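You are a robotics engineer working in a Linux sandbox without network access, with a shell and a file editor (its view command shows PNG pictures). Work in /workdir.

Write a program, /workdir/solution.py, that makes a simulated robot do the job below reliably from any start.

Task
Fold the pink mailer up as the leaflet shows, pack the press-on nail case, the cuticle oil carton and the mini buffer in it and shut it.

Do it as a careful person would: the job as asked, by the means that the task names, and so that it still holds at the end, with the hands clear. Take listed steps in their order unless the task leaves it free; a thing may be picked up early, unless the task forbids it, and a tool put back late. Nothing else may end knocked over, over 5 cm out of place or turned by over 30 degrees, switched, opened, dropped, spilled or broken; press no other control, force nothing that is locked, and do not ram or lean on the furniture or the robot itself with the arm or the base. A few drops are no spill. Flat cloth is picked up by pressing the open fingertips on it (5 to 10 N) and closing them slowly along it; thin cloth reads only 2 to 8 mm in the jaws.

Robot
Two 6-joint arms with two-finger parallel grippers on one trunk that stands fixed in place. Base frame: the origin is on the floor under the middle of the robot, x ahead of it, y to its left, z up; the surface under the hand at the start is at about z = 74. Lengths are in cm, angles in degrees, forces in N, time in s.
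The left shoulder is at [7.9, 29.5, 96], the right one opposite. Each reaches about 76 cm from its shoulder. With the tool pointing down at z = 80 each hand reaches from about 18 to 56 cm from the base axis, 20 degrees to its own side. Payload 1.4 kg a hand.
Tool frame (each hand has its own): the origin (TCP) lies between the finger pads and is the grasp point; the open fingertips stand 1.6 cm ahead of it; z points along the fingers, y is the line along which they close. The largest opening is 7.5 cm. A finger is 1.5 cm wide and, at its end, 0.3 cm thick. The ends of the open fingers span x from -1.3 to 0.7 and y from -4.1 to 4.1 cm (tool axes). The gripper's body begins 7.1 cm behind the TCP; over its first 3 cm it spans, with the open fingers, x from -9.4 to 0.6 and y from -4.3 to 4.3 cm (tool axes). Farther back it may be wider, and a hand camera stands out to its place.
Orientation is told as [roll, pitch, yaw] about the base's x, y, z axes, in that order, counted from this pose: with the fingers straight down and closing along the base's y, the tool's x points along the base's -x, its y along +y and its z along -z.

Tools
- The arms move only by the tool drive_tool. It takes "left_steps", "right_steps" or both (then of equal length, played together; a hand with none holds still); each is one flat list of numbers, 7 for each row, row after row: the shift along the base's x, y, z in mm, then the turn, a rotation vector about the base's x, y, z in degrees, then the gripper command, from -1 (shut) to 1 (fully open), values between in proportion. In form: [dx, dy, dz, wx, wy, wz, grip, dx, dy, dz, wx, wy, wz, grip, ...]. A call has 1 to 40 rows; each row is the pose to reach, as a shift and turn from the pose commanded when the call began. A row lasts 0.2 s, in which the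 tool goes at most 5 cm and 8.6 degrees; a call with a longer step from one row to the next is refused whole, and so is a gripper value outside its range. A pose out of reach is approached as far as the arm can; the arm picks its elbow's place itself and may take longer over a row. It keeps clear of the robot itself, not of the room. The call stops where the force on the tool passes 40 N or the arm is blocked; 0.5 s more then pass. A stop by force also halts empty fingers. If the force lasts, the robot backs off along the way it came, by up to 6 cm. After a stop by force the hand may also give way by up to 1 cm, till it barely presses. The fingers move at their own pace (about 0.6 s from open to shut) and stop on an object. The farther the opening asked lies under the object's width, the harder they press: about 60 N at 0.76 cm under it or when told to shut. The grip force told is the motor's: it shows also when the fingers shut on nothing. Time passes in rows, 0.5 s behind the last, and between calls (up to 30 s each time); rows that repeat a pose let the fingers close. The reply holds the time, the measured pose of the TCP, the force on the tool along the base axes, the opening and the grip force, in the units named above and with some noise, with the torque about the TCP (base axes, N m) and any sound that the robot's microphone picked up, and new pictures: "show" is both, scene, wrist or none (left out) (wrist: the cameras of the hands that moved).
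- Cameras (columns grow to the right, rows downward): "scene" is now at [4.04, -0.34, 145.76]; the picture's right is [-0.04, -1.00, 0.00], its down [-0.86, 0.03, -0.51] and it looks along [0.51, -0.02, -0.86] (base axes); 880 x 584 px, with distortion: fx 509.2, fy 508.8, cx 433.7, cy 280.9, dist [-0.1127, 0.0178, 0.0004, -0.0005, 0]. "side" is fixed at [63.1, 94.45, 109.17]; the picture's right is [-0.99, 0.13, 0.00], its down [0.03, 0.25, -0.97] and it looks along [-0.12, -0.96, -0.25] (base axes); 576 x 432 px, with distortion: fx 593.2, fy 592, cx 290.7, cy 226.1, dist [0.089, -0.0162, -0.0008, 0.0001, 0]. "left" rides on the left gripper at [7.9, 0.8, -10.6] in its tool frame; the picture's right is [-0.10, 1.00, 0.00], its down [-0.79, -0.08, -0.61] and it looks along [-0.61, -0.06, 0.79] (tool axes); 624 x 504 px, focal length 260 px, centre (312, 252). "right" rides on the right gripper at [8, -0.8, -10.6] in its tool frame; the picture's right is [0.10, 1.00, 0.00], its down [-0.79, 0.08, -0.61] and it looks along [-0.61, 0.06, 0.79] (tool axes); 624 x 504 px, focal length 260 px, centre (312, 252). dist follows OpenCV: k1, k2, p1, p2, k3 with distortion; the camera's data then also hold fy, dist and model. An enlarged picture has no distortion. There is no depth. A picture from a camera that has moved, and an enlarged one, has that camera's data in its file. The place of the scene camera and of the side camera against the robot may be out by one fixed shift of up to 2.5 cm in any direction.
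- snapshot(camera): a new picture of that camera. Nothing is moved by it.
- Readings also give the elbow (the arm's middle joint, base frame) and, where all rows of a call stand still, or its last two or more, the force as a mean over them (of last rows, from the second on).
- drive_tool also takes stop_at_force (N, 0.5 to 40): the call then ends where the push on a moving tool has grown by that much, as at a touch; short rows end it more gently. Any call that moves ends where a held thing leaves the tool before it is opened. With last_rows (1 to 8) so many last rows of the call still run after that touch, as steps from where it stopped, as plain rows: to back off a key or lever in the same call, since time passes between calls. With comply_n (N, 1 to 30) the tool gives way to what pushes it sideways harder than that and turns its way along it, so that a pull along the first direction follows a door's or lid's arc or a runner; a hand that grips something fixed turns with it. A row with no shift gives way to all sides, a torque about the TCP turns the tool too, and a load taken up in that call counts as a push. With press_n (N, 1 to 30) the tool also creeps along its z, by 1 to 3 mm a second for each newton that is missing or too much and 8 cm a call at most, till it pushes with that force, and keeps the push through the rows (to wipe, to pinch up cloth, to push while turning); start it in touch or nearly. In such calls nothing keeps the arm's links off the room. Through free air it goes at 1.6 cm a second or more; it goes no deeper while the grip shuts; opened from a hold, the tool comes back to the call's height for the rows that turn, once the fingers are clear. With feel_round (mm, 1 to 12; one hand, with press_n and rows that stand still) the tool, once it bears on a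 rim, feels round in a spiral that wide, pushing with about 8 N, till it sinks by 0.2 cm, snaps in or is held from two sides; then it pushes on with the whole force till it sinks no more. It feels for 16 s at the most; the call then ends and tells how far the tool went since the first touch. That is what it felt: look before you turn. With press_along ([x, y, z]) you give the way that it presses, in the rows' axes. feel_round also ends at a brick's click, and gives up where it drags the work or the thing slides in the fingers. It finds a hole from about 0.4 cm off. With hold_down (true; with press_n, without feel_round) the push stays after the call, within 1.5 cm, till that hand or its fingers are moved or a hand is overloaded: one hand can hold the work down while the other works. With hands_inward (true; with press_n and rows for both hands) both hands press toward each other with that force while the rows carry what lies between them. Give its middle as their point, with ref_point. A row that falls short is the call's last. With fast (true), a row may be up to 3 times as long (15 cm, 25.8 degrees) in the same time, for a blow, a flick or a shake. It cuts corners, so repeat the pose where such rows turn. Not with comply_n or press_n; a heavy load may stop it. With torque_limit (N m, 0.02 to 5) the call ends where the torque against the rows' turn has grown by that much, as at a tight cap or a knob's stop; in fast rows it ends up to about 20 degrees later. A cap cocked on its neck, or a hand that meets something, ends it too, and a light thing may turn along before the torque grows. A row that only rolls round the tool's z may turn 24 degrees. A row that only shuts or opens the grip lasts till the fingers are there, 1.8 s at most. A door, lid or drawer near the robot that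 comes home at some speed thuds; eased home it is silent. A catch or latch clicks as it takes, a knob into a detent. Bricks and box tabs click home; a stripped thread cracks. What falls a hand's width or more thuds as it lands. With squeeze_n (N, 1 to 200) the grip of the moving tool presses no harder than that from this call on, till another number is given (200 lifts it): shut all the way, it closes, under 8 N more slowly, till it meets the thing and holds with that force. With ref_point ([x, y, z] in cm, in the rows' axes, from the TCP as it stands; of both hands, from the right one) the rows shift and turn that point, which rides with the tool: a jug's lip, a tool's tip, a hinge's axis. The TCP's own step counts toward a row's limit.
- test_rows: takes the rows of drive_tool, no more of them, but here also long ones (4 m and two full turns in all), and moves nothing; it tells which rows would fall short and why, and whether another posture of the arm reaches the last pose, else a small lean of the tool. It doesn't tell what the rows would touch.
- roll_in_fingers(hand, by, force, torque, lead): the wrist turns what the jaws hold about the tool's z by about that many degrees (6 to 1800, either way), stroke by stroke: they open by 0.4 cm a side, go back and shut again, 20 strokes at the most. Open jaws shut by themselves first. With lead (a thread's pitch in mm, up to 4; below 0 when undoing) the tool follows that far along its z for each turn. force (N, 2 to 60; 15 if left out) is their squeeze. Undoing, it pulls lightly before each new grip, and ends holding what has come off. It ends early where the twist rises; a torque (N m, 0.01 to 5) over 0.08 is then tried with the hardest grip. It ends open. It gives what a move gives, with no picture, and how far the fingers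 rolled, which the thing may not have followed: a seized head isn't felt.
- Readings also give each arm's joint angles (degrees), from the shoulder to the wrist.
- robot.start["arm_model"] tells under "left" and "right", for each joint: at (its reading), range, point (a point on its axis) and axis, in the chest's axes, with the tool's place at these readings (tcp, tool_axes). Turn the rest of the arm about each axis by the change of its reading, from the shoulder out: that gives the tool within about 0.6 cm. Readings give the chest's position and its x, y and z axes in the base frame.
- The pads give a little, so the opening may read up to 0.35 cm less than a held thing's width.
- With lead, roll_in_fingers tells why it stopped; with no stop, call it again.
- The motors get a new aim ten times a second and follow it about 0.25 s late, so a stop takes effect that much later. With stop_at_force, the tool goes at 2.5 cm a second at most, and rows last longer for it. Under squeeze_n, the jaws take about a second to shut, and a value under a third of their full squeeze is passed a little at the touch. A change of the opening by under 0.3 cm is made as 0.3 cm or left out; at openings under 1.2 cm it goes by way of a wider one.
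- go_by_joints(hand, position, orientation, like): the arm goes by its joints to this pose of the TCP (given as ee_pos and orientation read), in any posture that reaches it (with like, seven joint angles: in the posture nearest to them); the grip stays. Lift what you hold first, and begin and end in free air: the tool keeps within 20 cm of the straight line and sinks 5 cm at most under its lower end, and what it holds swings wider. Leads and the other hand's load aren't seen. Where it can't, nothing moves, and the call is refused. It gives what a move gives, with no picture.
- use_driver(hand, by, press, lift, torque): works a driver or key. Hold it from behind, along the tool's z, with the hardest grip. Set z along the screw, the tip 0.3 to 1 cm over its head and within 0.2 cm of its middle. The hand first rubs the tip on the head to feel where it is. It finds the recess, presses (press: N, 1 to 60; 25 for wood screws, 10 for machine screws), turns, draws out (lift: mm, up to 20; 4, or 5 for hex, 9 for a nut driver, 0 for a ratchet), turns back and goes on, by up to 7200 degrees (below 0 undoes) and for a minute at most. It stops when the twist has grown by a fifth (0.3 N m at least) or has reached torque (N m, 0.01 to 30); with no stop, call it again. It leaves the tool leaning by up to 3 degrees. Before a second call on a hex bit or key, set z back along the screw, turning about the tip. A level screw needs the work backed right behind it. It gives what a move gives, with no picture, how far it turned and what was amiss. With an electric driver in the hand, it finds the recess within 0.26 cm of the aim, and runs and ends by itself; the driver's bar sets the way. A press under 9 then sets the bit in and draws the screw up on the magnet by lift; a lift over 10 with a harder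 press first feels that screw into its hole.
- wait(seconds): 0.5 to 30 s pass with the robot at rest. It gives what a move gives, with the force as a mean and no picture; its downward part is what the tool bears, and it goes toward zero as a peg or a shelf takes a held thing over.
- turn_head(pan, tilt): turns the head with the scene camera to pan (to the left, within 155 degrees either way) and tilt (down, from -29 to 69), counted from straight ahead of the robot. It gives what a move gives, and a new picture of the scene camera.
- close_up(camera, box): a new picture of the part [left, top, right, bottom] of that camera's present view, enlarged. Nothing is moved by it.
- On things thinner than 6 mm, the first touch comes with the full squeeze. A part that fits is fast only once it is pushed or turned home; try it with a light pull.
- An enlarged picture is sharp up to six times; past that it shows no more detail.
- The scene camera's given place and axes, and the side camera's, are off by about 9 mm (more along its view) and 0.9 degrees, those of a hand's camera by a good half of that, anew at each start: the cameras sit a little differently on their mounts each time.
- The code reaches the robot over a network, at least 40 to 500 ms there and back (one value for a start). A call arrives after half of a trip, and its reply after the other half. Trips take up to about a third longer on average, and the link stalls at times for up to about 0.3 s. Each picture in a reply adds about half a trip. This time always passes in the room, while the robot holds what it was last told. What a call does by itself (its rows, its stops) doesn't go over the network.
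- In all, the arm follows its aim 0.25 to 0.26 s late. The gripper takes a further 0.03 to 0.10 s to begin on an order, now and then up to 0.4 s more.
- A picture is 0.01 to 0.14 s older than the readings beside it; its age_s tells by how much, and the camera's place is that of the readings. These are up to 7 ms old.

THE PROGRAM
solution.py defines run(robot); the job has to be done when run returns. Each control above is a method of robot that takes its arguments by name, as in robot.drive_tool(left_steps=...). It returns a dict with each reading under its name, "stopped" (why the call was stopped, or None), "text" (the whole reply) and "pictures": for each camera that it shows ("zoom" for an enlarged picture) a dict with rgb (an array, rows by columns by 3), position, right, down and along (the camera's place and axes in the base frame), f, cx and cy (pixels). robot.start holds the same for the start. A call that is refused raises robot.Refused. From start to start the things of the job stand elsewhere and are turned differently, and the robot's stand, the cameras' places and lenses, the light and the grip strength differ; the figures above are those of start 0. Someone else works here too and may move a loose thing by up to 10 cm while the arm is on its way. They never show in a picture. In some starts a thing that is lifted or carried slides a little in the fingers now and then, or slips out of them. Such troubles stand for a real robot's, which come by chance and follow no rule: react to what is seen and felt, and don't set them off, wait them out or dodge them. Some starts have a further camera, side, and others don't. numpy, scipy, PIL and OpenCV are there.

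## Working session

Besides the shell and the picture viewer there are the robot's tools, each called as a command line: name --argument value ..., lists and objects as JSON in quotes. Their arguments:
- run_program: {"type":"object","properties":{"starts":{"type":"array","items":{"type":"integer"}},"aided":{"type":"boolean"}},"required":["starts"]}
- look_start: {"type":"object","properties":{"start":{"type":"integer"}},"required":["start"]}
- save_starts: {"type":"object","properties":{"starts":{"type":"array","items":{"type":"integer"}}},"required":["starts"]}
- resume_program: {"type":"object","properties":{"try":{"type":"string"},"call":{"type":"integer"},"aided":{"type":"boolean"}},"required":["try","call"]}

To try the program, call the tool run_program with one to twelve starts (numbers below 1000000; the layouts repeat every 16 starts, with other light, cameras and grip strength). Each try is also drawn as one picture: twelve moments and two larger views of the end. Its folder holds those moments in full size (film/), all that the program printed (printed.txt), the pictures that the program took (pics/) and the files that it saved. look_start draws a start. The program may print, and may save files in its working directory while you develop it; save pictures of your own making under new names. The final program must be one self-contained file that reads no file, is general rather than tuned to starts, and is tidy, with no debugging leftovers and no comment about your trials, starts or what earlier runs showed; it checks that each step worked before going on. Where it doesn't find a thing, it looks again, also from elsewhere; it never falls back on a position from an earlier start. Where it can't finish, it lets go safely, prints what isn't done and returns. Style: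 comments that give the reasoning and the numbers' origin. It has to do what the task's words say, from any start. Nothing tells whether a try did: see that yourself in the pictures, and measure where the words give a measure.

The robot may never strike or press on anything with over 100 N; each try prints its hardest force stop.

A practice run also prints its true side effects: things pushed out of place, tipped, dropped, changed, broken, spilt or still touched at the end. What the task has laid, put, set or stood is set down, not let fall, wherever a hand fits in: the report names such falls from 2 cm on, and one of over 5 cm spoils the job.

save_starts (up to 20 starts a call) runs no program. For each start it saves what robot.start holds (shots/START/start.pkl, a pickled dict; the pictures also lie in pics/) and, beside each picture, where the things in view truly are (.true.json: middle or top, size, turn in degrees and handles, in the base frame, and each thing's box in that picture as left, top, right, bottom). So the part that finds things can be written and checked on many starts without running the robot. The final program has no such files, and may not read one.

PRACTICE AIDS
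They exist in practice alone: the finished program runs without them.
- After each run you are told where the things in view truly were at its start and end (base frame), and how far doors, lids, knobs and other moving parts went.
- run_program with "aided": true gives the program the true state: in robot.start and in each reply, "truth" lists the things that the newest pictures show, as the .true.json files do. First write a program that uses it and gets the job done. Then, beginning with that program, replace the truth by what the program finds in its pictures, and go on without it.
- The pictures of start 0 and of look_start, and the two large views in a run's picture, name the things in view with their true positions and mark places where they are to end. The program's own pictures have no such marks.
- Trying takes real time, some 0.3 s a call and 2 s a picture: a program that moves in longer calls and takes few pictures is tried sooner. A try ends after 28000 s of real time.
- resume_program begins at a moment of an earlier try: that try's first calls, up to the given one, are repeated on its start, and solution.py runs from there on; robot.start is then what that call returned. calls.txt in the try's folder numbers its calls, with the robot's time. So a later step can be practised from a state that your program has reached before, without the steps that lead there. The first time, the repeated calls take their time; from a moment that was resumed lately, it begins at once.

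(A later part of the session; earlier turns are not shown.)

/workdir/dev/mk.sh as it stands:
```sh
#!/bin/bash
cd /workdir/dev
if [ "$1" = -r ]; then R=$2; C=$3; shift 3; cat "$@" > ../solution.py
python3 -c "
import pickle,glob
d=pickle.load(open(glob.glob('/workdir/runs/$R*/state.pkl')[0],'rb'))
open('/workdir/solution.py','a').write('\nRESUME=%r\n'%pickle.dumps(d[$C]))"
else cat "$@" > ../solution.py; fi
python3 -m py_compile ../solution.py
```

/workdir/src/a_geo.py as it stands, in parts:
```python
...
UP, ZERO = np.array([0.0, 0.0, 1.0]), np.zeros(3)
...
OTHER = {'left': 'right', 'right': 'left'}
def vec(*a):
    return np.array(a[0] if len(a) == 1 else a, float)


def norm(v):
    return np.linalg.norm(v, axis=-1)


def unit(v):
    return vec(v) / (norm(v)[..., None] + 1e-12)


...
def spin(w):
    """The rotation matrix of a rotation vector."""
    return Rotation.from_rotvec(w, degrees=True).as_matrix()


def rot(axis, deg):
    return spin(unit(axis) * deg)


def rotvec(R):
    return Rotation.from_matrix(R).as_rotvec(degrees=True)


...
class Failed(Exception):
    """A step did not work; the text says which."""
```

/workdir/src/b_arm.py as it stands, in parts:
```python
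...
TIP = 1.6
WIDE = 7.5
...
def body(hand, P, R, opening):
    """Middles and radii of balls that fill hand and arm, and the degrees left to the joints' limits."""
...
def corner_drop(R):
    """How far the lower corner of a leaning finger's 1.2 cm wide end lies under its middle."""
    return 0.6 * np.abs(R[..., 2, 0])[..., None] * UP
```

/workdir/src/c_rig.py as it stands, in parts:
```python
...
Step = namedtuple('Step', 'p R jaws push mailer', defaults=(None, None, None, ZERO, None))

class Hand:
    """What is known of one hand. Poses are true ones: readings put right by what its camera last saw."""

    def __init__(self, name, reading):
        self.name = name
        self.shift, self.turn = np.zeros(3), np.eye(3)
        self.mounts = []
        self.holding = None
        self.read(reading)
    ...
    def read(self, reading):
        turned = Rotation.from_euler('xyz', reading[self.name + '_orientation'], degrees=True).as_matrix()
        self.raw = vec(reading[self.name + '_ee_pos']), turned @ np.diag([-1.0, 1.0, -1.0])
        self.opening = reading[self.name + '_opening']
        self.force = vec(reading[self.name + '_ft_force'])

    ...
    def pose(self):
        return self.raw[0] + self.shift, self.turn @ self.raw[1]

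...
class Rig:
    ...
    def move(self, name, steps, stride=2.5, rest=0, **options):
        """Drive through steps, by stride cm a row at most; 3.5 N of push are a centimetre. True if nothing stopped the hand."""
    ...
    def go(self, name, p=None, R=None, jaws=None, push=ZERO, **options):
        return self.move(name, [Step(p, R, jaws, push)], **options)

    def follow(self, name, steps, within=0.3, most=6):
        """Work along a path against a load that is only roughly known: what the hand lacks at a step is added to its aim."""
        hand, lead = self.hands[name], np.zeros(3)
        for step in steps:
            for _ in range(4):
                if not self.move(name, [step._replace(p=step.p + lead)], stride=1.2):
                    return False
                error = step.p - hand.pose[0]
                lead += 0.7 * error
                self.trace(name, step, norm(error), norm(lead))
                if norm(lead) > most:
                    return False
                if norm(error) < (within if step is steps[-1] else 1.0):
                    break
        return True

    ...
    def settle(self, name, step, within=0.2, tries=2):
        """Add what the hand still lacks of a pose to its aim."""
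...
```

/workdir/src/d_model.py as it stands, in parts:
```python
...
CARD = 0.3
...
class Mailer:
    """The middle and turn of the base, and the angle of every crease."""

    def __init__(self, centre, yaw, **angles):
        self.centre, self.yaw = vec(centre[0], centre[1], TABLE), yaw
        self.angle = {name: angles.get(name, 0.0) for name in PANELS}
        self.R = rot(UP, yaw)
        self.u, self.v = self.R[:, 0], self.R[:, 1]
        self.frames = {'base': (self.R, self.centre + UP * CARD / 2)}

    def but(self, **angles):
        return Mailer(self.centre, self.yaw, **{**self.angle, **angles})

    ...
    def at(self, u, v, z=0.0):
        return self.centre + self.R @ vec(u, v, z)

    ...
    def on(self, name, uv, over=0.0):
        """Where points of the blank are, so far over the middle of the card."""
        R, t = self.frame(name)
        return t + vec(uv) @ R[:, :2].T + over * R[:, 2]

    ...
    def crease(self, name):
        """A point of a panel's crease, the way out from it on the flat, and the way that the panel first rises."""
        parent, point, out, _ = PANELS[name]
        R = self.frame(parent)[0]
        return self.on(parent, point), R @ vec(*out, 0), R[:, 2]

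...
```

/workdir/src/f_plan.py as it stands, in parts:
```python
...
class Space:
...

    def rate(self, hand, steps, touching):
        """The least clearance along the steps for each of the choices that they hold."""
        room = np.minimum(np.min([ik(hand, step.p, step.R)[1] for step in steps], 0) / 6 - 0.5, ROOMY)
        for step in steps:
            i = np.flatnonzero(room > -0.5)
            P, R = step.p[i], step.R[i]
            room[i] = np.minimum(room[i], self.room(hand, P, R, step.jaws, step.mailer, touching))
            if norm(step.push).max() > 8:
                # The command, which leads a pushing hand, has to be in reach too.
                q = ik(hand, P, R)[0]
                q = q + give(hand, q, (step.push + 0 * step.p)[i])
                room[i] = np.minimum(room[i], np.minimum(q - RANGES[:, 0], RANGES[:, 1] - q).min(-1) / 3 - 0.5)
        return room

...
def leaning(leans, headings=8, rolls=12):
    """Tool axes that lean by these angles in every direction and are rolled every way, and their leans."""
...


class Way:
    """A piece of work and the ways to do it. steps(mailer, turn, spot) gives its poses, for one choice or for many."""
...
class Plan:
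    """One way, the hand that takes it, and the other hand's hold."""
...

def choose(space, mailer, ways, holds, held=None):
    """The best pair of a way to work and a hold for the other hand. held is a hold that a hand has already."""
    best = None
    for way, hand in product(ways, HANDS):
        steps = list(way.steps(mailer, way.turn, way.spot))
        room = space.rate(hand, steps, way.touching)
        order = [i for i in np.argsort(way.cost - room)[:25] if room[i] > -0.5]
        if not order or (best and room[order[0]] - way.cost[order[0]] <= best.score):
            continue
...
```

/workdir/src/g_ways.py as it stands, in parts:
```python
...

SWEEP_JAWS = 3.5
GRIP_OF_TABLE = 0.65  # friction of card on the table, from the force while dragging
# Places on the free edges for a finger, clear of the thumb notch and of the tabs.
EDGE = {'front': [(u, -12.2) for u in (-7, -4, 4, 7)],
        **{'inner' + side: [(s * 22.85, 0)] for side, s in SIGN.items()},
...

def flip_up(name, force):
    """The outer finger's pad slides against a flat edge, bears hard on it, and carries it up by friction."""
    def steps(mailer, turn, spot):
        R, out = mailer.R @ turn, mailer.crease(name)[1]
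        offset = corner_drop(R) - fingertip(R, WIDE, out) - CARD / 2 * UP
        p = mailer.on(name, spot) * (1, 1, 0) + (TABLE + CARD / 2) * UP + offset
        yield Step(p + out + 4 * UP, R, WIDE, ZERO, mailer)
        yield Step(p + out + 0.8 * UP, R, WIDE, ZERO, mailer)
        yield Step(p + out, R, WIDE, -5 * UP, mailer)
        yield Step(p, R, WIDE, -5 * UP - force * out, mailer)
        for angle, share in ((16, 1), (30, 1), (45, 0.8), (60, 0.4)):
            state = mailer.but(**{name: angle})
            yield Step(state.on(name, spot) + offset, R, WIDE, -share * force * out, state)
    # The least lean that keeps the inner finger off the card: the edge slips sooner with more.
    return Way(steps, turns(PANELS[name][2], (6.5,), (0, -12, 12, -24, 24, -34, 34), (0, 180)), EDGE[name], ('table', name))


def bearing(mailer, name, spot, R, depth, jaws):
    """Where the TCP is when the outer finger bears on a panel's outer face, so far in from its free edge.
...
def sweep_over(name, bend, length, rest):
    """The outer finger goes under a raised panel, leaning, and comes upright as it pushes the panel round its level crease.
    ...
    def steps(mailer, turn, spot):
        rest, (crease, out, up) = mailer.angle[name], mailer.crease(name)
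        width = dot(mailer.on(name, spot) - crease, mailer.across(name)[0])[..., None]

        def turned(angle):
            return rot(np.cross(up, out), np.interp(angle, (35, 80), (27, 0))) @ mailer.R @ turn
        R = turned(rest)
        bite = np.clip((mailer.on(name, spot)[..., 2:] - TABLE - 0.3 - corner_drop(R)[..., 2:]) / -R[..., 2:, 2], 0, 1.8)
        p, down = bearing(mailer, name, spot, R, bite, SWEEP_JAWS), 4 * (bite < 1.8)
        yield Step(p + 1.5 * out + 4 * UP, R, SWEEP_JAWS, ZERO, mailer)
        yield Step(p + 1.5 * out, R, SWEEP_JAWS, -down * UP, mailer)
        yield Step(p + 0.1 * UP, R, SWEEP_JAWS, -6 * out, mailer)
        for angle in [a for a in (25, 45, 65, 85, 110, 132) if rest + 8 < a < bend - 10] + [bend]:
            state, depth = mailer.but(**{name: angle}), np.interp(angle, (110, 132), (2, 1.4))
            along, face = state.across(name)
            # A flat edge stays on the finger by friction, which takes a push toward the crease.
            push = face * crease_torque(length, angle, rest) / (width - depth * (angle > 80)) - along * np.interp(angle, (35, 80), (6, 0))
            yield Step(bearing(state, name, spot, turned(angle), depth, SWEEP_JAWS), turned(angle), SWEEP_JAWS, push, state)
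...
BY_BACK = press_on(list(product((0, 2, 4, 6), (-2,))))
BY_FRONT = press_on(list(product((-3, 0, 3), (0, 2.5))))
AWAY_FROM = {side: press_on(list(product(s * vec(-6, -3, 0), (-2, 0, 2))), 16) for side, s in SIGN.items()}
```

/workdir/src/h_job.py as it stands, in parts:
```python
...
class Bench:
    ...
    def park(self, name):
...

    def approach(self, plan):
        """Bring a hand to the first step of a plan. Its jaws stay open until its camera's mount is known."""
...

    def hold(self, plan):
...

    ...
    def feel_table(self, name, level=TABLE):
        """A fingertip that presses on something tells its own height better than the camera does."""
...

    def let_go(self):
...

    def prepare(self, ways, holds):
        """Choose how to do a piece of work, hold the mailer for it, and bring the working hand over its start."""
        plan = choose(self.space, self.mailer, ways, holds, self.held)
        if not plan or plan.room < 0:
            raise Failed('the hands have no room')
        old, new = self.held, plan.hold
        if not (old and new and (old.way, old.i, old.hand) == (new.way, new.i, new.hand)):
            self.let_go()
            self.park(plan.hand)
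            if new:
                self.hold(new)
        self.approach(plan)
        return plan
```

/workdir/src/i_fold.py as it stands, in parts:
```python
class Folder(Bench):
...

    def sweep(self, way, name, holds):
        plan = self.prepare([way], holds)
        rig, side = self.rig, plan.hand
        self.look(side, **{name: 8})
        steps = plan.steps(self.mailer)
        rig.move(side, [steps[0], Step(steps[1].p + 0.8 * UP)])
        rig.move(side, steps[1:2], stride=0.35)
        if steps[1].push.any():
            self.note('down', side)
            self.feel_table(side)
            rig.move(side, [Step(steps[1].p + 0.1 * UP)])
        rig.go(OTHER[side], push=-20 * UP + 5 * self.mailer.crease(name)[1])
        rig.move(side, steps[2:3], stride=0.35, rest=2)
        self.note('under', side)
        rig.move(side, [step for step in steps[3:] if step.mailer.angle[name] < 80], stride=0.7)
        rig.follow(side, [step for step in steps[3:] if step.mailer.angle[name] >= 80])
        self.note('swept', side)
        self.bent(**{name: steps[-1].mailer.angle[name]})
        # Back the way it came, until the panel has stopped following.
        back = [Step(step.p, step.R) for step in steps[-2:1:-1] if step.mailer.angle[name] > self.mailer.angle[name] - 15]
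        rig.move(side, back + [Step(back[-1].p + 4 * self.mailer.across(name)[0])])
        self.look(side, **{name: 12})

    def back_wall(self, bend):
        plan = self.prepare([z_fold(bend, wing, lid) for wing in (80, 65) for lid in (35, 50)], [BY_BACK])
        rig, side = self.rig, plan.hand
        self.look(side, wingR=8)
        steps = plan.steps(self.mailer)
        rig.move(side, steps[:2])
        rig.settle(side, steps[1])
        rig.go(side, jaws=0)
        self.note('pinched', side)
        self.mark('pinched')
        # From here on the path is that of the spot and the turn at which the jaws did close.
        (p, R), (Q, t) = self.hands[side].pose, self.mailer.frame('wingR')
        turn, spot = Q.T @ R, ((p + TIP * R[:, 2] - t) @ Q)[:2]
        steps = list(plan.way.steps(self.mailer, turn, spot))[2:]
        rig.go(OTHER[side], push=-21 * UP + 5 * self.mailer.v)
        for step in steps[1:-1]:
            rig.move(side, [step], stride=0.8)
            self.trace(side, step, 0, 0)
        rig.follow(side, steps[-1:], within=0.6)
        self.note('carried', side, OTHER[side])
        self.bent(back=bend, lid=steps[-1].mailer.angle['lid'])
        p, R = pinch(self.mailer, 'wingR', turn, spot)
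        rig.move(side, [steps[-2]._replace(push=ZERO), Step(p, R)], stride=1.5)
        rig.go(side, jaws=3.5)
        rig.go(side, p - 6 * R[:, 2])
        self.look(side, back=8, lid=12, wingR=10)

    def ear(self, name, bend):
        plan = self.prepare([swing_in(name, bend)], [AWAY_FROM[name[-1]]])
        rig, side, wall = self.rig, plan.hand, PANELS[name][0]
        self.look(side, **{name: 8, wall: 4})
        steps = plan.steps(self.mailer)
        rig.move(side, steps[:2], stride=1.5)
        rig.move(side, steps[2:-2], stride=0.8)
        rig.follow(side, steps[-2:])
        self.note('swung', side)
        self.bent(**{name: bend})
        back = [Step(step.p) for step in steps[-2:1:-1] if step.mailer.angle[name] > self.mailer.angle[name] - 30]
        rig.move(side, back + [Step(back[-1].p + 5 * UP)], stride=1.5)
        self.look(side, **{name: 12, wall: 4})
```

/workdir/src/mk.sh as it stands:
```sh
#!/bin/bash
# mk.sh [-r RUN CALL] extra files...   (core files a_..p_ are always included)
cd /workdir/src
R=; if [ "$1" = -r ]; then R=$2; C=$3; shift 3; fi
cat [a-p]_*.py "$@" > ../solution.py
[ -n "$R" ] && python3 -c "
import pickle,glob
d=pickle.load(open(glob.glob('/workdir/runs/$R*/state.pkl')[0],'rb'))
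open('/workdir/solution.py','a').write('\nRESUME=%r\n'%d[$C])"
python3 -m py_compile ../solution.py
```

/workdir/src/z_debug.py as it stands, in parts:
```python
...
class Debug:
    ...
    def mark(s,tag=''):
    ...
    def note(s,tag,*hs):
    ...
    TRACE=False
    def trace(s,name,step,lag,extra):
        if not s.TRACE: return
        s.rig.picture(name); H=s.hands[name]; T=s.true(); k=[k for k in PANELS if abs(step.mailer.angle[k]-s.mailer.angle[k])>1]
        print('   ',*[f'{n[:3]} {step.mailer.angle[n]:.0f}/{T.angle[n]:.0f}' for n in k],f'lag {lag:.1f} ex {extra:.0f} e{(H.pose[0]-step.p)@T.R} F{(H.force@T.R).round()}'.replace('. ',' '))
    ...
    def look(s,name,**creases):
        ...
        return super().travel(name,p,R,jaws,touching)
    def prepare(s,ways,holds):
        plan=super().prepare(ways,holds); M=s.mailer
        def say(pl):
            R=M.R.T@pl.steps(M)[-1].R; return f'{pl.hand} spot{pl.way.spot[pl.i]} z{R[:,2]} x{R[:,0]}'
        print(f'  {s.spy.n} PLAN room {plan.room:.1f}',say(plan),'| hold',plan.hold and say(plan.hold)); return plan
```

resume_program --try "067_start3" --call 88 --aided true

```text
start 3: the program crashed; ended at 361 s after 90 calls; force stops 1, the hardest at 40 N; side effects: nail mailer is still touched; picture: runs/068_start3/film.png
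truly, at the start (base frame, cm): pink mailer middle [39.0, -27.4, 74.1], turned -127.0 degrees; press-on nail case middle [49.9, 13.0, 75.2], turned -179.0 degrees; pink mailer inside top [39.3, -27.7, 74.3], turned -127.0 degrees; cuticle oil carton middle [49.8, 20.2, 75.2], turned -179.0 degrees; mini buffer middle [49.7, 25.8, 75.2], turned -179.0 degrees; pink mailer left front ear middle [39.2, -12.4, 74.1], turned to -0.0 degrees (shut 90.0, open 0.0); pink mailer front wall middle [31.8, -21.9, 74.1], turned to 0.0 degrees (shut 90.0, open 0.0); pink mailer left outer wall middle [46.8, -17.1, 74.1], turned to -0.0 degrees (shut 90.0, open 0.0); pink mailer left wall top middle [49.0, -14.3, 74.1], turned to 0.0 degrees (shut 90.0, open 0.0); pink mailer right front ear middle [24.5, -31.6, 74.1], turned to -0.0 degrees (shut 90.0, open 0.0); pink mailer left inner wall middle [51.0, -11.6, 74.1], turned to 0.0 degrees (shut 90.0, open 0.0); pink mailer right outer wall middle [31.1, -37.8, 74.1], turned to -0.0 degrees (shut 90.0, open 0.0); pink mailer left back ear middle [53.4, -23.2, 74.1], turned to 0.0 degrees (shut 90.0, open 0.0); pink mailer back wall middle [46.2, -32.9, 74.1], turned to -0.0 degrees (shut 90.0, open 0.0); pink mailer right wall top middle [29.0, -40.5, 74.1], turned to 0.0 degrees (shut 90.0, open 0.0); pink mailer right inner wall middle [26.9, -43.3, 74.1], turned to 0.0 degrees (shut 90.0, open 0.0)
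truly, at the end (base frame, cm): pink mailer middle [41.7, -19.4, 74.1], turned -155.0 degrees; press-on nail case middle [49.9, 13.0, 75.2], turned -179.0 degrees; pink mailer inside top [41.9, -19.8, 74.3], turned -155.0 degrees; cuticle oil carton middle [49.8, 20.2, 75.2], turned -179.0 degrees; mini buffer middle [49.7, 25.8, 75.2], turned -179.0 degrees; pink mailer back wall middle [44.7, -26.0, 77.0], turned to 64.3 degrees (shut 90.0, open 0.0); pink mailer left back ear middle [55.7, -21.0, 76.8], turned to -1.0 degrees (shut 90.0, open 0.0); pink mailer left outer wall middle [53.5, -14.0, 74.2], turned to 0.0 degrees (shut 90.0, open 0.0); pink mailer right front ear middle [27.0, -16.3, 74.2], turned to 0.0 degrees (shut 90.0, open 0.0); pink mailer front wall middle [37.9, -11.2, 74.2], turned to 0.9 degrees (shut 90.0, open 0.0); pink mailer left wall top middle [56.7, -12.6, 74.2], turned to -0.0 degrees (shut 90.0, open 0.0); pink mailer lid middle [47.6, -32.4, 80.6], turned to -56.8 degrees (shut 90.0, open 0.0); pink mailer left lid wing middle [57.7, -27.9, 80.6], turned to 0.0 degrees (shut 90.0, open 0.0); pink mailer right outer wall middle [29.9, -24.8, 74.2], turned to 0.0 degrees (shut 90.0, open 0.0); pink mailer left front ear middle [49.0, -6.3, 74.2], turned to 0.0 degrees (shut 90.0, open 0.0); pink mailer left inner wall middle [59.8, -11.1, 74.2], turned to 0.0 degrees (shut 90.0, open 0.0)
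truly, parts that move: pink mailer left front ear turns from 90 (shut) to 0 (open) degrees: -0 at the start, -0 to -0 on the way, 0 at the end; pink mailer front wall turns from 90 (shut) to 0 (open) degrees: 0 at the start, 0 to 1.2 on the way, 0.9 at the end; pink mailer left outer wall turns from 90 (shut) to 0 (open) degrees: -0 at the start, -0 to -0 on the way, 0 at the end; pink mailer left wall top turns from 90 (shut) to 0 (open) degrees: 0 at the start, 0 to 0 on the way, -0 at the end; pink mailer right front ear turns from 90 (shut) to 0 (open) degrees: -0 at the start, -0 to -0 on the way, 0 at the end; pink mailer left inner wall turns from 90 (shut) to 0 (open) degrees: 0 at the start, 0 to 0 on the way, 0 at the end; pink mailer right outer wall turns from 90 (shut) to 0 (open) degrees: -0 at the start, -0 to 0.1 on the way, 0 at the end; pink mailer left back ear turns from 90 (shut) to 0 (open) degrees: 0 at the start, -11.2 to 0.1 on the way, -1 at the end
[ 37.7 -14.9]-126  l[ -6.9 -12.    1. ] o7.49 F[-0.  2.  1.] r[ 3.4 -0.6  0.6] o0.0 F[-0. -1.  1.]
  108 look l q0.87 fix[ 0.5 -0.3  0.5][ 0. -1. -2.] front~1 [ 38.7 -14.9]-125 back=69
  110 PLAN room 2.2 left spot[ -7.  -12.2] z[ 0.2  0.1 -1. ] x[ 1.  -0.   0.2] | hold right spot[3. 0.] z[-0.4  0.  -0.9] x[ 0.8 -0.5 -0.3]
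  118 up [ 39.6 -16.4]-141 back=67 l[-6.1 -8.5  6.5] o7.49 F[ 2. -8.  1.] r[ 4.  -1.5  0.7] o0.0 F[-1.  2.  1.]
  121 look l q0.93 fix[ 0.3 -0.2  0. ][-0. -3. -3.] front~3 [ 40.4 -16.4]-141 
  131 PLAN room 2.2 left spot[ -7.  -12.2] z[-0.   0.1 -1. ] x[ 1. -0.  0.] | hold right spot[3.  2.5] z[-0.4 -0.  -0.9] x[ 0.8 -0.5 -0.3]
  139 up [ 41.  -19.2]-155 back=64 lid=-57 l[-6.4 -9.   6.7] o7.49 F[  5. -13.  -0.] r[ 0.4 -0.4  1.1] o0.0 F[-2.  3.  4.]
  142 look l q0.87 fix[ 0.3 -0.4 -0.2][-0. -2. -3.] front~5 [ 41.5 -19.3]-155 
== MARK 142 flipped (192s)
  152 PLAN room 0.4 left spot[  7.  -12.2] z[ 0.   0.3 -1. ] x[-1.  0.  0.] | hold right spot[0.  2.5] z[-0.1 -0.1 -1. ] x[ 1.  -0.  -0.1]
  153 look l q0.88 fix[-0.3 -0.6  0.3][-1. -2. -2.] front~0 [ 41.7 -19.4]-155 
  156 down [ 41.7 -19.4]-155  l[  7.7 -14.5  -0.1] o3.5 F[ 2. -6. 16.]
  160 under [ 41.7 -19.4]-155  l[ 7.9 -9.7  2.6] o3.5 F[ 1. -5.  4.]
    fro 85/1 lag 4.7 ex 3 e[0.9 3.7 2.8] F[  1 -13  -0.]
    fro 85/1 lag 1.0 ex 3 e[ 0.3  0.4 -0.8] F[ 0 12 -1.]
    fro 110/1 lag 0.7 ex 4 e[0.2 0.6 0.3] F[  2 -10   0.]
    fro 140/1 lag 3.3 ex 2 e[ 0.3 -2.1 -2.5] F[  1 -13   1.]
    fro 140/1 lag 0.8 ex 2 e[ 0  -0.3 -0.7] F[  2 -14   2.]
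    fro 140/1 lag 0.8 ex 2 e[ 0  -0.6 -0.6] F[  1 -14   1.]
    fro 140/1 lag 0.5 ex 2 e[ 0  -0.4 -0.2] F[  2 -15   0.]
  176 swept [ 41.7 -19.4]-155  l[ 7.1 -2.6  3.2] o3.5 F[  2. -15.   0.]
  178 look l q0.95 fix[-0.6 -1.1  0. ][ 1. -2. -2.] front~6 [ 41.7 -19.4]-155 
== MARK 178 front (271s)
Traceback (most recent call last):
  File "solution.py", line 1176, in run
    j.ear(n,140); j.mark(n)
    ~~~~~^^^^^^^
  File "solution.py", line 1075, in ear
    plan = self.prepare([swing_in(name, bend)], [AWAY_FROM[name[-1]]])
  File "solution.py", line 1163, in prepare
    plan=super().prepare(ways,holds); M=s.mailer
  File "solution.py", line 980, in prepare
    raise Failed('the hands have no room')
<run_path>.Failed: the hands have no room
```

```bash
cd /workdir; head -30 runs/068_start3/printed.txt | cut -c1-260
```

```text
  98 PLAN room 2.4 left spot[ -7.  -12.2] z[ 0.4  0.1 -0.9] x[-0.9  0.  -0.4] | hold right spot[3. 0.] z[-0.4  0.  -0.9] x[ 0.8 -0.5 -0.3]
   >> 104 stopped in row 27 (right hand): the force on the tool passed its limit at 40 N (the readings are from after the stop); the commanded pose is now the measured one
  105 up [ 37.7 -14.9]-126  l[ -6.9 -12.    1. ] o7.49 F[-0.  2.  1.] r[ 3.4 -0.6  0.6] o0.0 F[-0. -1.  1.]
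  108 look l q0.87 fix[ 0.5 -0.3  0.5][ 0. -1. -2.] front~1 [ 38.7 -14.9]-125 back=69
  110 PLAN room 2.2 left spot[ -7.  -12.2] z[ 0.2  0.1 -1. ] x[ 1.  -0.   0.2] | hold right spot[3. 0.] z[-0.4  0.  -0.9] x[ 0.8 -0.5 -0.3]
  118 up [ 39.6 -16.4]-141 back=67 l[-6.1 -8.5  6.5] o7.49 F[ 2. -8.  1.] r[ 4.  -1.5  0.7] o0.0 F[-1.  2.  1.]
  121 look l q0.93 fix[ 0.3 -0.2  0. ][-0. -3. -3.] front~3 [ 40.4 -16.4]-141 
  131 PLAN room 2.2 left spot[ -7.  -12.2] z[-0.   0.1 -1. ] x[ 1. -0.  0.] | hold right spot[3.  2.5] z[-0.4 -0.  -0.9] x[ 0.8 -0.5 -0.3]
  139 up [ 41.  -19.2]-155 back=64 lid=-57 l[-6.4 -9.   6.7] o7.49 F[  5. -13.  -0.] r[ 0.4 -0.4  1.1] o0.0 F[-2.  3.  4.]
  142 look l q0.87 fix[ 0.3 -0.4 -0.2][-0. -2. -3.] front~5 [ 41.5 -19.3]-155 
== MARK 142 flipped (192s)
  152 PLAN room 0.4 left spot[  7.  -12.2] z[ 0.   0.3 -1. ] x[-1.  0.  0.] | hold right spot[0.  2.5] z[-0.1 -0.1 -1. ] x[ 1.  -0.  -0.1]
  153 look l q0.88 fix[-0.3 -0.6  0.3][-1. -2. -2.] front~0 [ 41.7 -19.4]-155 
  156 down [ 41.7 -19.4]-155  l[  7.7 -14.5  -0.1] o3.5 F[ 2. -6. 16.]
  160 under [ 41.7 -19.4]-155  l[ 7.9 -9.7  2.6] o3.5 F[ 1. -5.  4.]
    fro 85/1 lag 4.7 ex 3 e[0.9 3.7 2.8] F[  1 -13  -0.]
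    fro 85/1 lag 1.0 ex 3 e[ 0.3  0.4 -0.8] F[ 0 12 -1.]
    fro 110/1 lag 0.7 ex 4 e[0.2 0.6 0.3] F[  2 -10   0.]
    fro 140/1 lag 3.3 ex 2 e[ 0.3 -2.1 -2.5] F[  1 -13   1.]
    fro 140/1 lag 0.8 ex 2 e[ 0  -0.3 -0.7] F[  2 -14   2.]
    fro 140/1 lag 0.8 ex 2 e[ 0  -0.6 -0.6] F[  1 -14   1.]
    fro 140/1 lag 0.5 ex 2 e[ 0  -0.4 -0.2] F[  2 -15   0.]
  176 swept [ 41.7 -19.4]-155  l[ 7.1 -2.6  3.2] o3.5 F[  2. -15.   0.]
  178 look l q0.95 fix[-0.6 -1.1  0. ][ 1. -2. -2.] front~6 [ 41.7 -19.4]-155 
== MARK 178 front (271s)
Traceback (most recent call last):
```

View /workdir/runs/068_start3/film.png

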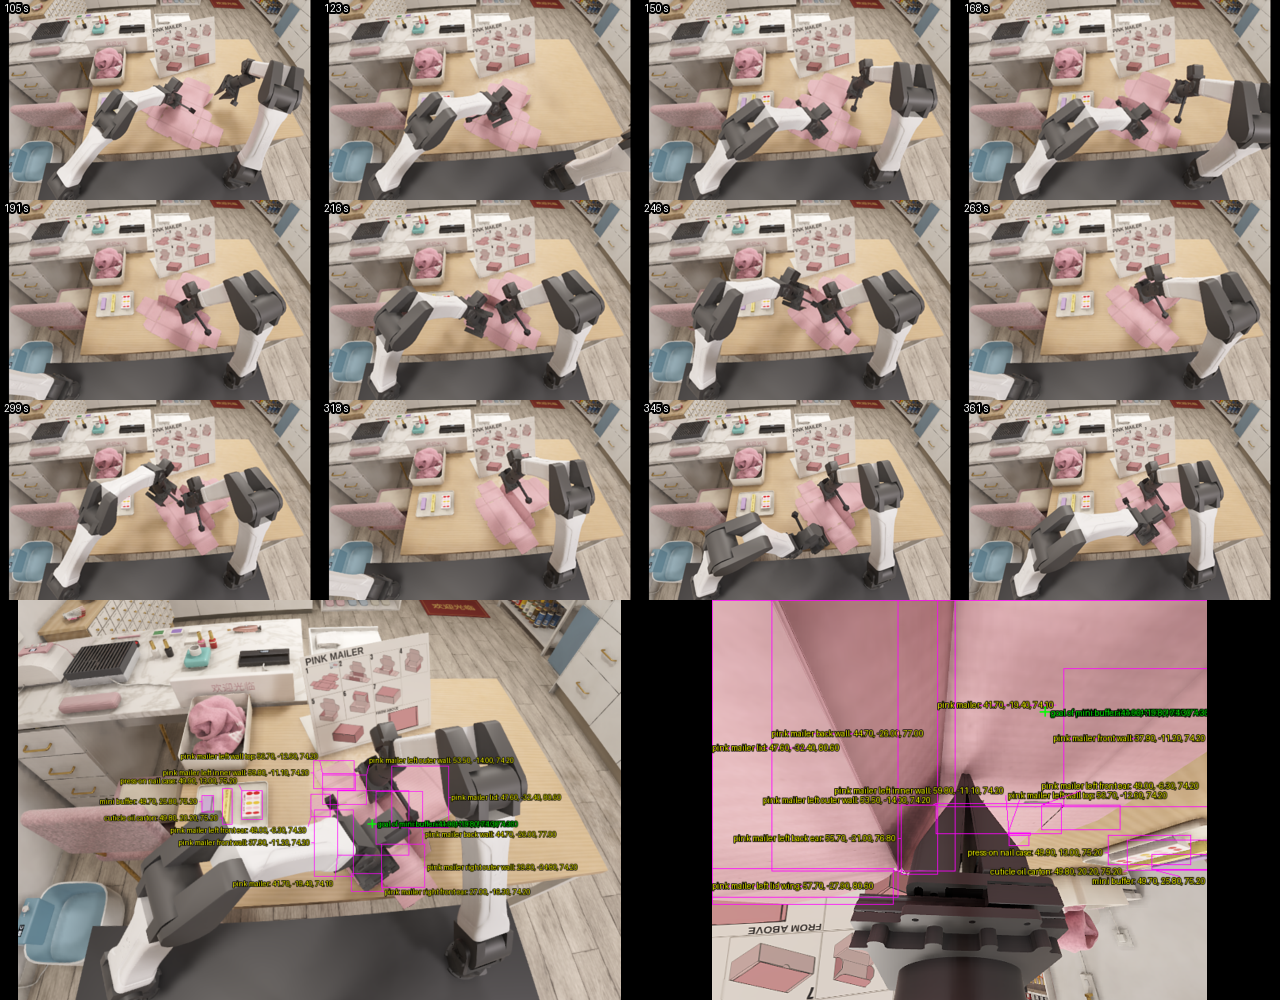

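```bash
cd /workdir/src
python3 - <<'E'
import re
def sub(f,a,b):
    s=open(f).read(); assert s.count(a)==1,(f,a,s.count(a)); open(f,'w').write(s.replace(a,b))
sub('d_model.py','''        self.frames = {'base': (self.R, self.centre + UP * CARD / 2)}
''','''        rocked = self.R @ rot((-1, 0, 0), self.angle['base'])
        self.frames = {'base': (rocked, self.at(0, 5.9, CARD / 2) - 5.9 * rocked[:, 1])}
''')
sub('d_model.py','''"""The middle and turn of the base, and the angle of every crease."""''','''"""The middle and turn of the base, and the angle of every crease; the base's is how far it is rocked back."""''')
sub('g_ways.py','''def flip_up(''','''def rock_back():
    """Shut fingertips press on the raised lid. The mailer rocks about its back crease, and what lay flat leaves the table."""
    def steps(mailer, turn, spot):
        R, rocked = mailer.R @ turn, mailer.but(base=ROCK)
        offset = corner_drop(R) - R[..., 2] * TIP
        yield Step(mailer.on('lid', spot, CARD / 2) + offset + 3 * UP, R, 0, ZERO, mailer)
        yield Step(mailer.on('lid', spot, CARD / 2) + offset, R, 0, ZERO, mailer)
        yield Step(rocked.on('lid', spot, CARD / 2) + offset, R, 0, ZERO, rocked)
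    R, lean = leaning((0, 11, 22, 32))
    return Way(steps, (R, lean / 100), [(0, 19), (0, 16.5)], ('lid',))


def flip_up(''')
sub('g_ways.py','SWEEP_JAWS = 3.5\n','SWEEP_JAWS = 3.5\nROCK = 12\n')
sub('g_ways.py','''        rest, (crease, out, up) = mailer.angle[name], mailer.crease(name)
''','''        rest, (crease, out, up) = mailer.angle[name], mailer.crease(name)
        jaws = SWEEP_JAWS if rest > 5 else WIDE
        mailer = mailer if rest > 5 else mailer.but(**{name: 17})
''')
sub('g_ways.py','''        p, down = bearing(mailer, name, spot, R, bite, SWEEP_JAWS), 4 * (bite < 1.8)
        yield Step(p + 1.5 * out + 4 * UP, R, SWEEP_JAWS, ZERO, mailer)
        yield Step(p + 1.5 * out, R, SWEEP_JAWS, -down * UP, mailer)
        yield Step(p + 0.1 * UP, R, SWEEP_JAWS, -6 * out, mailer)
''','''        p, down = bearing(mailer, name, spot, R, bite, jaws), 4 * (bite < 1.8)
        yield Step(p + 2 * out + 4 * UP, R, jaws, ZERO, mailer)
        yield Step(p + 2 * out, R, jaws, -down * UP, mailer)
        yield Step(p + 0.1 * UP, R, jaws, -6 * out * (rest > 5), mailer)
''')
sub('g_ways.py',"if rest + 8 < a < bend - 10]","if mailer.angle[name] + 7 < a < bend - 10]")
sub('g_ways.py',"(0, 2.5))))\n","(0, 2.5))), 17)\n")
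sub('f_plan.py','''def choose(''','''def alone(space, mailer, way, hand, other, like=None):
    """The best way for one hand beside the balls of the other arm, with the tool turned much like a given one."""
    steps = list(way.steps(mailer, way.turn, way.spot))
    room = space.rate(hand, steps, way.touching, other)
    score = room - way.cost - (0 if like is None else norm(rotvec(steps[0].R @ like.T)) / 60)
    i = np.argmax(np.where(room > 0, score, room - 99))
    return Plan(way, i, hand, None, room[i], score[i])


def choose(''')
sub('f_plan.py',"def rate(self, hand, steps, touching):","def rate(self, hand, steps, touching, other=None):")
sub('f_plan.py',"step.mailer, touching))\n            if norm","step.mailer, touching, other))\n            if norm")
sub('i_fold.py','''    def sweep(self, way, name, holds):
        plan = self.prepare([way], holds)
        rig, side = self.rig, plan.hand
        self.look(side, **{name: 8})
        steps = plan.steps(self.mailer)
        rig.move(side, [steps[0], Step(steps[1].p + 0.8 * UP)])
        rig.move(side, steps[1:2], stride=0.35)
        if steps[1].push.any():
            self.note('down', side)
            self.feel_table(side)
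            rig.move(side, [Step(steps[1].p + 0.1 * UP)])
        rig.go(OTHER[side], push=-20 * UP + 5 * self.mailer.crease(name)[1])
        rig.move(side, steps[2:3], stride=0.35, rest=2)
        self.note('under', side)
''','''    def beside_edge(self, plan):
        """Stand a finger on the table, or at the height of a raised edge, just outside that edge."""
        steps = plan.steps(self.mailer)
        self.rig.move(plan.hand, [steps[0], Step(steps[1].p + 0.8 * UP)])
        self.rig.move(plan.hand, steps[1:2], stride=0.35)
        if steps[1].push.any():
            self.feel_table(plan.hand)
            self.rig.move(plan.hand, [Step(steps[1].p + 0.1 * UP)])
        return steps

    def get_under(self, way, holds):
        """One hand rocks the mailer back, the other puts a finger under a flat panel, and the first holds the base."""
        rig, plan = self.rig, self.plan([way], holds)
        side, other, start = plan.hand, plan.hold.hand, plan.steps(self.mailer)[2]
        rock = alone(self.space, self.mailer, rock_back(), other, body(side, start.p, start.R, WIDE)[:2], plan.hold.steps(self.mailer)[0].R)
        print('   rock', rock.room, rock.way.spot[rock.i])
        self.let_go()
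        self.park(side)
        self.approach(rock)
        self.look(other, back=5, lid=8)
        self.approach(plan)
        self.look(side)
        steps, rocking = self.beside_edge(plan), rock.steps(self.mailer)
        rig.move(other, rocking[1:], stride=0.5)
        rig.settle(other, rocking[-1])
        self.note('rocked', side, other)
        rig.move(side, steps[2:3], stride=0.7)
        rig.settle(side, steps[2])
        self.note('in', side, other)
        rig.move(other, rocking[1::-1], stride=0.7)
        self.note('down', side, other)
        self.hold(plan.hold)
        self.note('held', side, other)
        return plan, steps

    def sweep(self, way, name, holds):
        rig = self.rig
        if self.mailer.angle[name] > 5:
            plan = self.prepare([way], holds)
            self.look(plan.hand, **{name: 8})
            steps = self.beside_edge(plan)
        else:
            plan, steps = self.get_under(way, holds)
        side = plan.hand
        rig.go(OTHER[side], push=-17 * UP + 4 * self.mailer.crease(name)[1])
        rig.move(side, steps[2:3], stride=0.35, rest=2)
        self.note('under', side)
''')
sub('h_job.py','''    def prepare(self, ways, holds):
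        """Choose how to do a piece of work, hold the mailer for it, and bring the working hand over its start."""
        plan = choose(self.space, self.mailer, ways, holds, self.held)
        if not plan or plan.room < 0:
            raise Failed('the hands have no room')
''','''    def plan(self, ways, holds):
        plan = choose(self.space, self.mailer, ways, holds, self.held)
        if not plan or plan.room < 0:
            raise Failed('the hands have no room')
        return plan

    def prepare(self, ways, holds):
        """Choose how to do a piece of work, hold the mailer for it, and bring the working hand over its start."""
        plan = self.plan(ways, holds)
''')
sub('z_debug.py','''    def prepare(s,ways,holds):
        plan=super().prepare(ways,holds)''','''    def plan(s,ways,holds):
        plan=super().plan(ways,holds)''')
E
cat > x1.py <<'E'
class Job(Debug,Folder): pass
def run(robot):
    j=Job(robot)
    j.sweep(sweep_over('front',140,19,j.mailer.angle['front']),'front',[BY_FRONT]); j.mark('front')
E
./mk.sh -r 067 88 z_debug.py x1.py
```

```text
(no output)
```

resume_program --try "067_start3" --call 88 --aided true

```text
start 3: the program ran to its end; ended at 245 s after 48 calls; force stops 0; side effects: nail mailer is still touched; picture: runs/069_start3/film.png
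truly, at the start (base frame, cm): pink mailer middle [39.0, -27.4, 74.1], turned -127.0 degrees; press-on nail case middle [49.9, 13.0, 75.2], turned -179.0 degrees; pink mailer inside top [39.3, -27.7, 74.3], turned -127.0 degrees; cuticle oil carton middle [49.8, 20.2, 75.2], turned -179.0 degrees; mini buffer middle [49.7, 25.8, 75.2], turned -179.0 degrees; pink mailer left front ear middle [39.2, -12.4, 74.1], turned to -0.0 degrees (shut 90.0, open 0.0); pink mailer front wall middle [31.8, -21.9, 74.1], turned to 0.0 degrees (shut 90.0, open 0.0); pink mailer left outer wall middle [46.8, -17.1, 74.1], turned to -0.0 degrees (shut 90.0, open 0.0); pink mailer left wall top middle [49.0, -14.3, 74.1], turned to 0.0 degrees (shut 90.0, open 0.0); pink mailer right front ear middle [24.5, -31.6, 74.1], turned to -0.0 degrees (shut 90.0, open 0.0); pink mailer left inner wall middle [51.0, -11.6, 74.1], turned to 0.0 degrees (shut 90.0, open 0.0); pink mailer right outer wall middle [31.1, -37.8, 74.1], turned to -0.0 degrees (shut 90.0, open 0.0); pink mailer left back ear middle [53.4, -23.2, 74.1], turned to 0.0 degrees (shut 90.0, open 0.0); pink mailer back wall middle [46.2, -32.9, 74.1], turned to -0.0 degrees (shut 90.0, open 0.0); pink mailer right wall top middle [29.0, -40.5, 74.1], turned to 0.0 degrees (shut 90.0, open 0.0); pink mailer right inner wall middle [26.9, -43.3, 74.1], turned to 0.0 degrees (shut 90.0, open 0.0)
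truly, at the end (base frame, cm): pink mailer middle [38.7, -14.8, 74.1], turned -131.0 degrees; press-on nail case middle [49.9, 13.0, 75.2], turned -179.0 degrees; pink mailer inside top [39.0, -15.0, 74.3], turned -131.0 degrees; cuticle oil carton middle [49.8, 20.2, 75.2], turned -179.0 degrees; mini buffer middle [49.7, 25.8, 75.2], turned -179.0 degrees; pink mailer back wall middle [44.2, -19.5, 77.0], turned to 65.8 degrees (shut 90.0, open 0.0); pink mailer front wall middle [32.9, -9.7, 76.7], turned to 53.2 degrees (shut 90.0, open 0.0); pink mailer right back ear middle [36.2, -28.6, 76.9], turned to -1.1 degrees (shut 90.0, open 0.0); pink mailer right outer wall middle [30.2, -24.6, 74.2], turned to 0.0 degrees (shut 90.0, open 0.0); pink mailer left front ear middle [40.8, -0.6, 76.6], turned to 0.0 degrees (shut 90.0, open 0.0); pink mailer lid middle [49.4, -24.1, 80.8], turned to -56.3 degrees (shut 90.0, open 0.0); pink mailer right wall top middle [27.9, -27.2, 74.2], turned to 0.0 degrees (shut 90.0, open 0.0); pink mailer right front ear middle [25.0, -18.9, 76.6], turned to 0.0 degrees (shut 90.0, open 0.0); pink mailer right lid wing middle [42.9, -31.2, 82.9], turned to 65.0 degrees (shut 90.0, open 0.0); pink mailer left outer wall middle [47.2, -5.0, 74.2], turned to 0.0 degrees (shut 90.0, open 0.0); pink mailer left back ear middle [52.1, -10.3, 76.9], turned to -1.1 degrees (shut 90.0, open 0.0)
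truly, parts that move: pink mailer left front ear turns from 90 (shut) to 0 (open) degrees: -0 at the start, -0 to -0 on the way, 0 at the end; pink mailer front wall turns from 90 (shut) to 0 (open) degrees: 0 at the start, 0 to 105.9 on the way, 53.2 at the end; pink mailer left outer wall turns from 90 (shut) to 0 (open) degrees: -0 at the start, -0 to -0 on the way, 0 at the end; pink mailer left wall top turns from 90 (shut) to 0 (open) degrees: 0 at the start, 0 to 0 on the way, -0 at the end; pink mailer right front ear turns from 90 (shut) to 0 (open) degrees: -0 at the start, -0 to -0 on the way, 0 at the end; pink mailer left inner wall turns from 90 (shut) to 0 (open) degrees: 0 at the start, 0 to 0 on the way, -0 at the end; pink mailer right outer wall turns from 90 (shut) to 0 (open) degrees: -0 at the start, -0 to 0.4 on the way, 0 at the end; pink mailer left back ear turns from 90 (shut) to 0 (open) degrees: 0 at the start, -1.1 to 0 on the way, -1.1 at the end
  88 PLAN room 1.7 left spot[ -7.  -12.2] z[ 0.   0.3 -1. ] x[1. 0. 0.] | hold right spot[3.  2.5] z[-0.4  0.  -0.9] x[ 0.8 -0.5 -0.3]
   rock 2.5 [ 0. 19.]
  93 look r q0.85 fix[ 0.1 -0.2  0.2][ 2. -7. -0.] back~74 lid~-58 [ 37.1 -14.6]-122 
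  101 rocked [ 37.1 -14.6]-122 TILT 5 back=66 l[ -7.  -13.1   0.3] o7.49 F[0. 1. 4.] r[ 0.  15.9  6.4] o0.0 F[ 4. -9.  1.]
  103 in [ 37.3 -14.7]-122 TILT 5  l[ -7.  -11.1   0.5] o7.49 F[ 1. -5.  2.] r[ 0.1 15.5  6.4] o0.0 F[ 4. -7.  0.]
  105 down [ 37.2 -14.6]-123 TILT 5 lid=-57 l[ -6.7 -11.2   0.5] o7.49 F[-0. -5.  2.] r[-0.1 14.2 10.6] o0.0 F[ 0.  2. -4.]
  111 held [ 37.2 -14.6]-123 front=6 l[ -6.8 -11.6   0.1] o7.49 F[ 0. -5.  2.] r[3.4 2.4 0.3] o0.0 F[ 2. -1. 23.]
  114 under [ 37.2 -14.6]-123  l[ -6.8 -11.6   0.1] o7.49 F[ 0. -5.  3.]
    fro 85/37 bac 71/66 lid -55/-56 lag 2.5 ex 2 e[-1.2 -2  -1 ] F[ -2 -14   1.]
    fro 85/67 bac 71/66 lid -55/-56 lag 0.9 ex 2 e[-0.8 -0.2  0.5] F[ -2 -13   3.]
    fro 110/106 bac 71/66 lid -55/-56 lag 2.3 ex 2 e[-0.2  2.1  0.9] F[ -3 -12   2.]
    fro 110/106 bac 71/66 lid -55/-56 lag 1.7 ex 2 e[0.1 1.7 0 ] F[-1  6  0.]
    fro 110/90 bac 71/66 lid -55/-56 lag 0.8 ex 2 e[ 0.1  0.7 -0.1] F[-0  6 -0.]
    fro 140/73 bac 71/66 lid -55/-56 lag 2.6 ex 1 e[ 0.5 -2  -1.5] F[  1 -12   2.]
    fro 140/78 bac 71/66 lid -55/-56 lag 2.3 ex 2 e[ 0.5 -1.7 -1.5] F[  1 -13   1.]
    fro 140/81 bac 71/66 lid -55/-56 lag 2.0 ex 3 e[ 0.4 -1.5 -1.3] F[  0 -13  -2.]
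    fro 140/84 bac 71/66 lid -55/-56 lag 1.7 ex 5 e[ 0.4 -1.4 -1 ] F[  2 -15  -2.]
  134 swept [ 38.7 -14.8]-131 front=84 l[-5.4 -6.3  2.6] o3.53 F[  2. -15.  -2.]
  136 look l q0.80 fix[-0.6 -0.3  0.4][ 0. -3. -3.] front~52 [ 38.7 -14.8]-131 front=53
== MARK 136 front (106s)
```

```bash
cd /workdir/src; cat > sub.py <<'E'
def sub(f,a,b):
    s=open(f).read(); assert s.count(a)==1,(f,a,s.count(a)); open(f,'w').write(s.replace(a,b))
def cut(f,a,z,b):
    s=open(f).read(); i=s.index(a); k=s.index(z,i+1) if z else len(s); open(f,'w').write(s[:i]+b+s[k:])
E
python3 - <<'E'
from sub import *
cut('c_rig.py','    def follow(','    def trace','''    def follow(self, name, steps, pace=1.3, most=6):
        """Work along a path against a load that is only roughly known. True if the hand got to its end.

        The aim gains a pace with each call, but in the direction that the path has where the lagging hand truly is.
        """
        hand, path = self.hands[name], in_small_steps(steps)
        P = vec([step.p for step in path])
        along = np.r_[0, np.cumsum(norm(np.diff(P, axis=0)))]
        tangents, i, lag, aside = unit(np.gradient(P, axis=0)), 0, 0.0, np.zeros(3)
        while along[-1] - along[i] > 0.25:
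            k = min(np.searchsorted(along, along[i] + pace), len(P) - 1)
            if lag > most or not self.move(name, [path[k]._replace(p=P[k] + lag * tangents[k] + aside)], stride=0.7):
                return False
            i += np.argmin(norm(P[i:k + 25] - hand.pose[0]))
            lag += max(along[k] - along[i], 0.3) if k == len(P) - 1 else along[k] - along[i]
            aside += 0.6 * (P[i] - hand.pose[0])
            aside -= tangents[i] * (aside @ tangents[i])
            aside *= min(1, 2.5 / (norm(aside) + 1e-9))
            self.trace(name, path[i], lag, norm(aside))
        return True

''')
sub('c_rig.py','''class Hand:''','''def in_small_steps(steps):
    """The same path with a step about every millimetre."""
    path = [steps[0]]
    for a, b in zip(steps, steps[1:]):
        turn, n = rotvec(b.R @ a.R.T), int(10 * norm(b.p - a.p)) + 1
        path += [Step(a.p + k * (b.p - a.p), spin(k * turn) @ a.R, a.jaws + k * (b.jaws - a.jaws), a.push + k * (b.push - a.push), b.mailer)
                 for k in np.arange(1, n + 1) / n]
    return path


class Hand:''')
sub('g_ways.py','ROCK = 12','ROCK = 16')
sub('g_ways.py',"(-7, -4, 4, 7)","(-4, 4)")
cut('i_fold.py',"        rig.move(side, [step for step in steps[3:] if","        self.note('swept'","        rig.follow(side, steps[2:])\n")
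sub('i_fold.py',"rig.follow(side, steps[-1:], within=0.6)","rig.follow(side, steps[-2:])")
sub('i_fold.py',"        self.note('held', side, other)\n","        self.note('held', side, other)\n        self.mark('held')\n")
sub('z_debug.py',"if abs(step.mailer.angle[k]-s.mailer.angle[k])>1]","if abs(step.mailer.angle[k]-s.mailer.angle[k])>1 or abs(T.angle[k]-s.mailer.angle[k])>8]")
E
sed -i "s/^    j.sweep/    j.TRACE=True; j.sweep/; s/140/155/" x1.py
./mk.sh -r 067 88 z_debug.py x1.py
```

```text
(no output)
```

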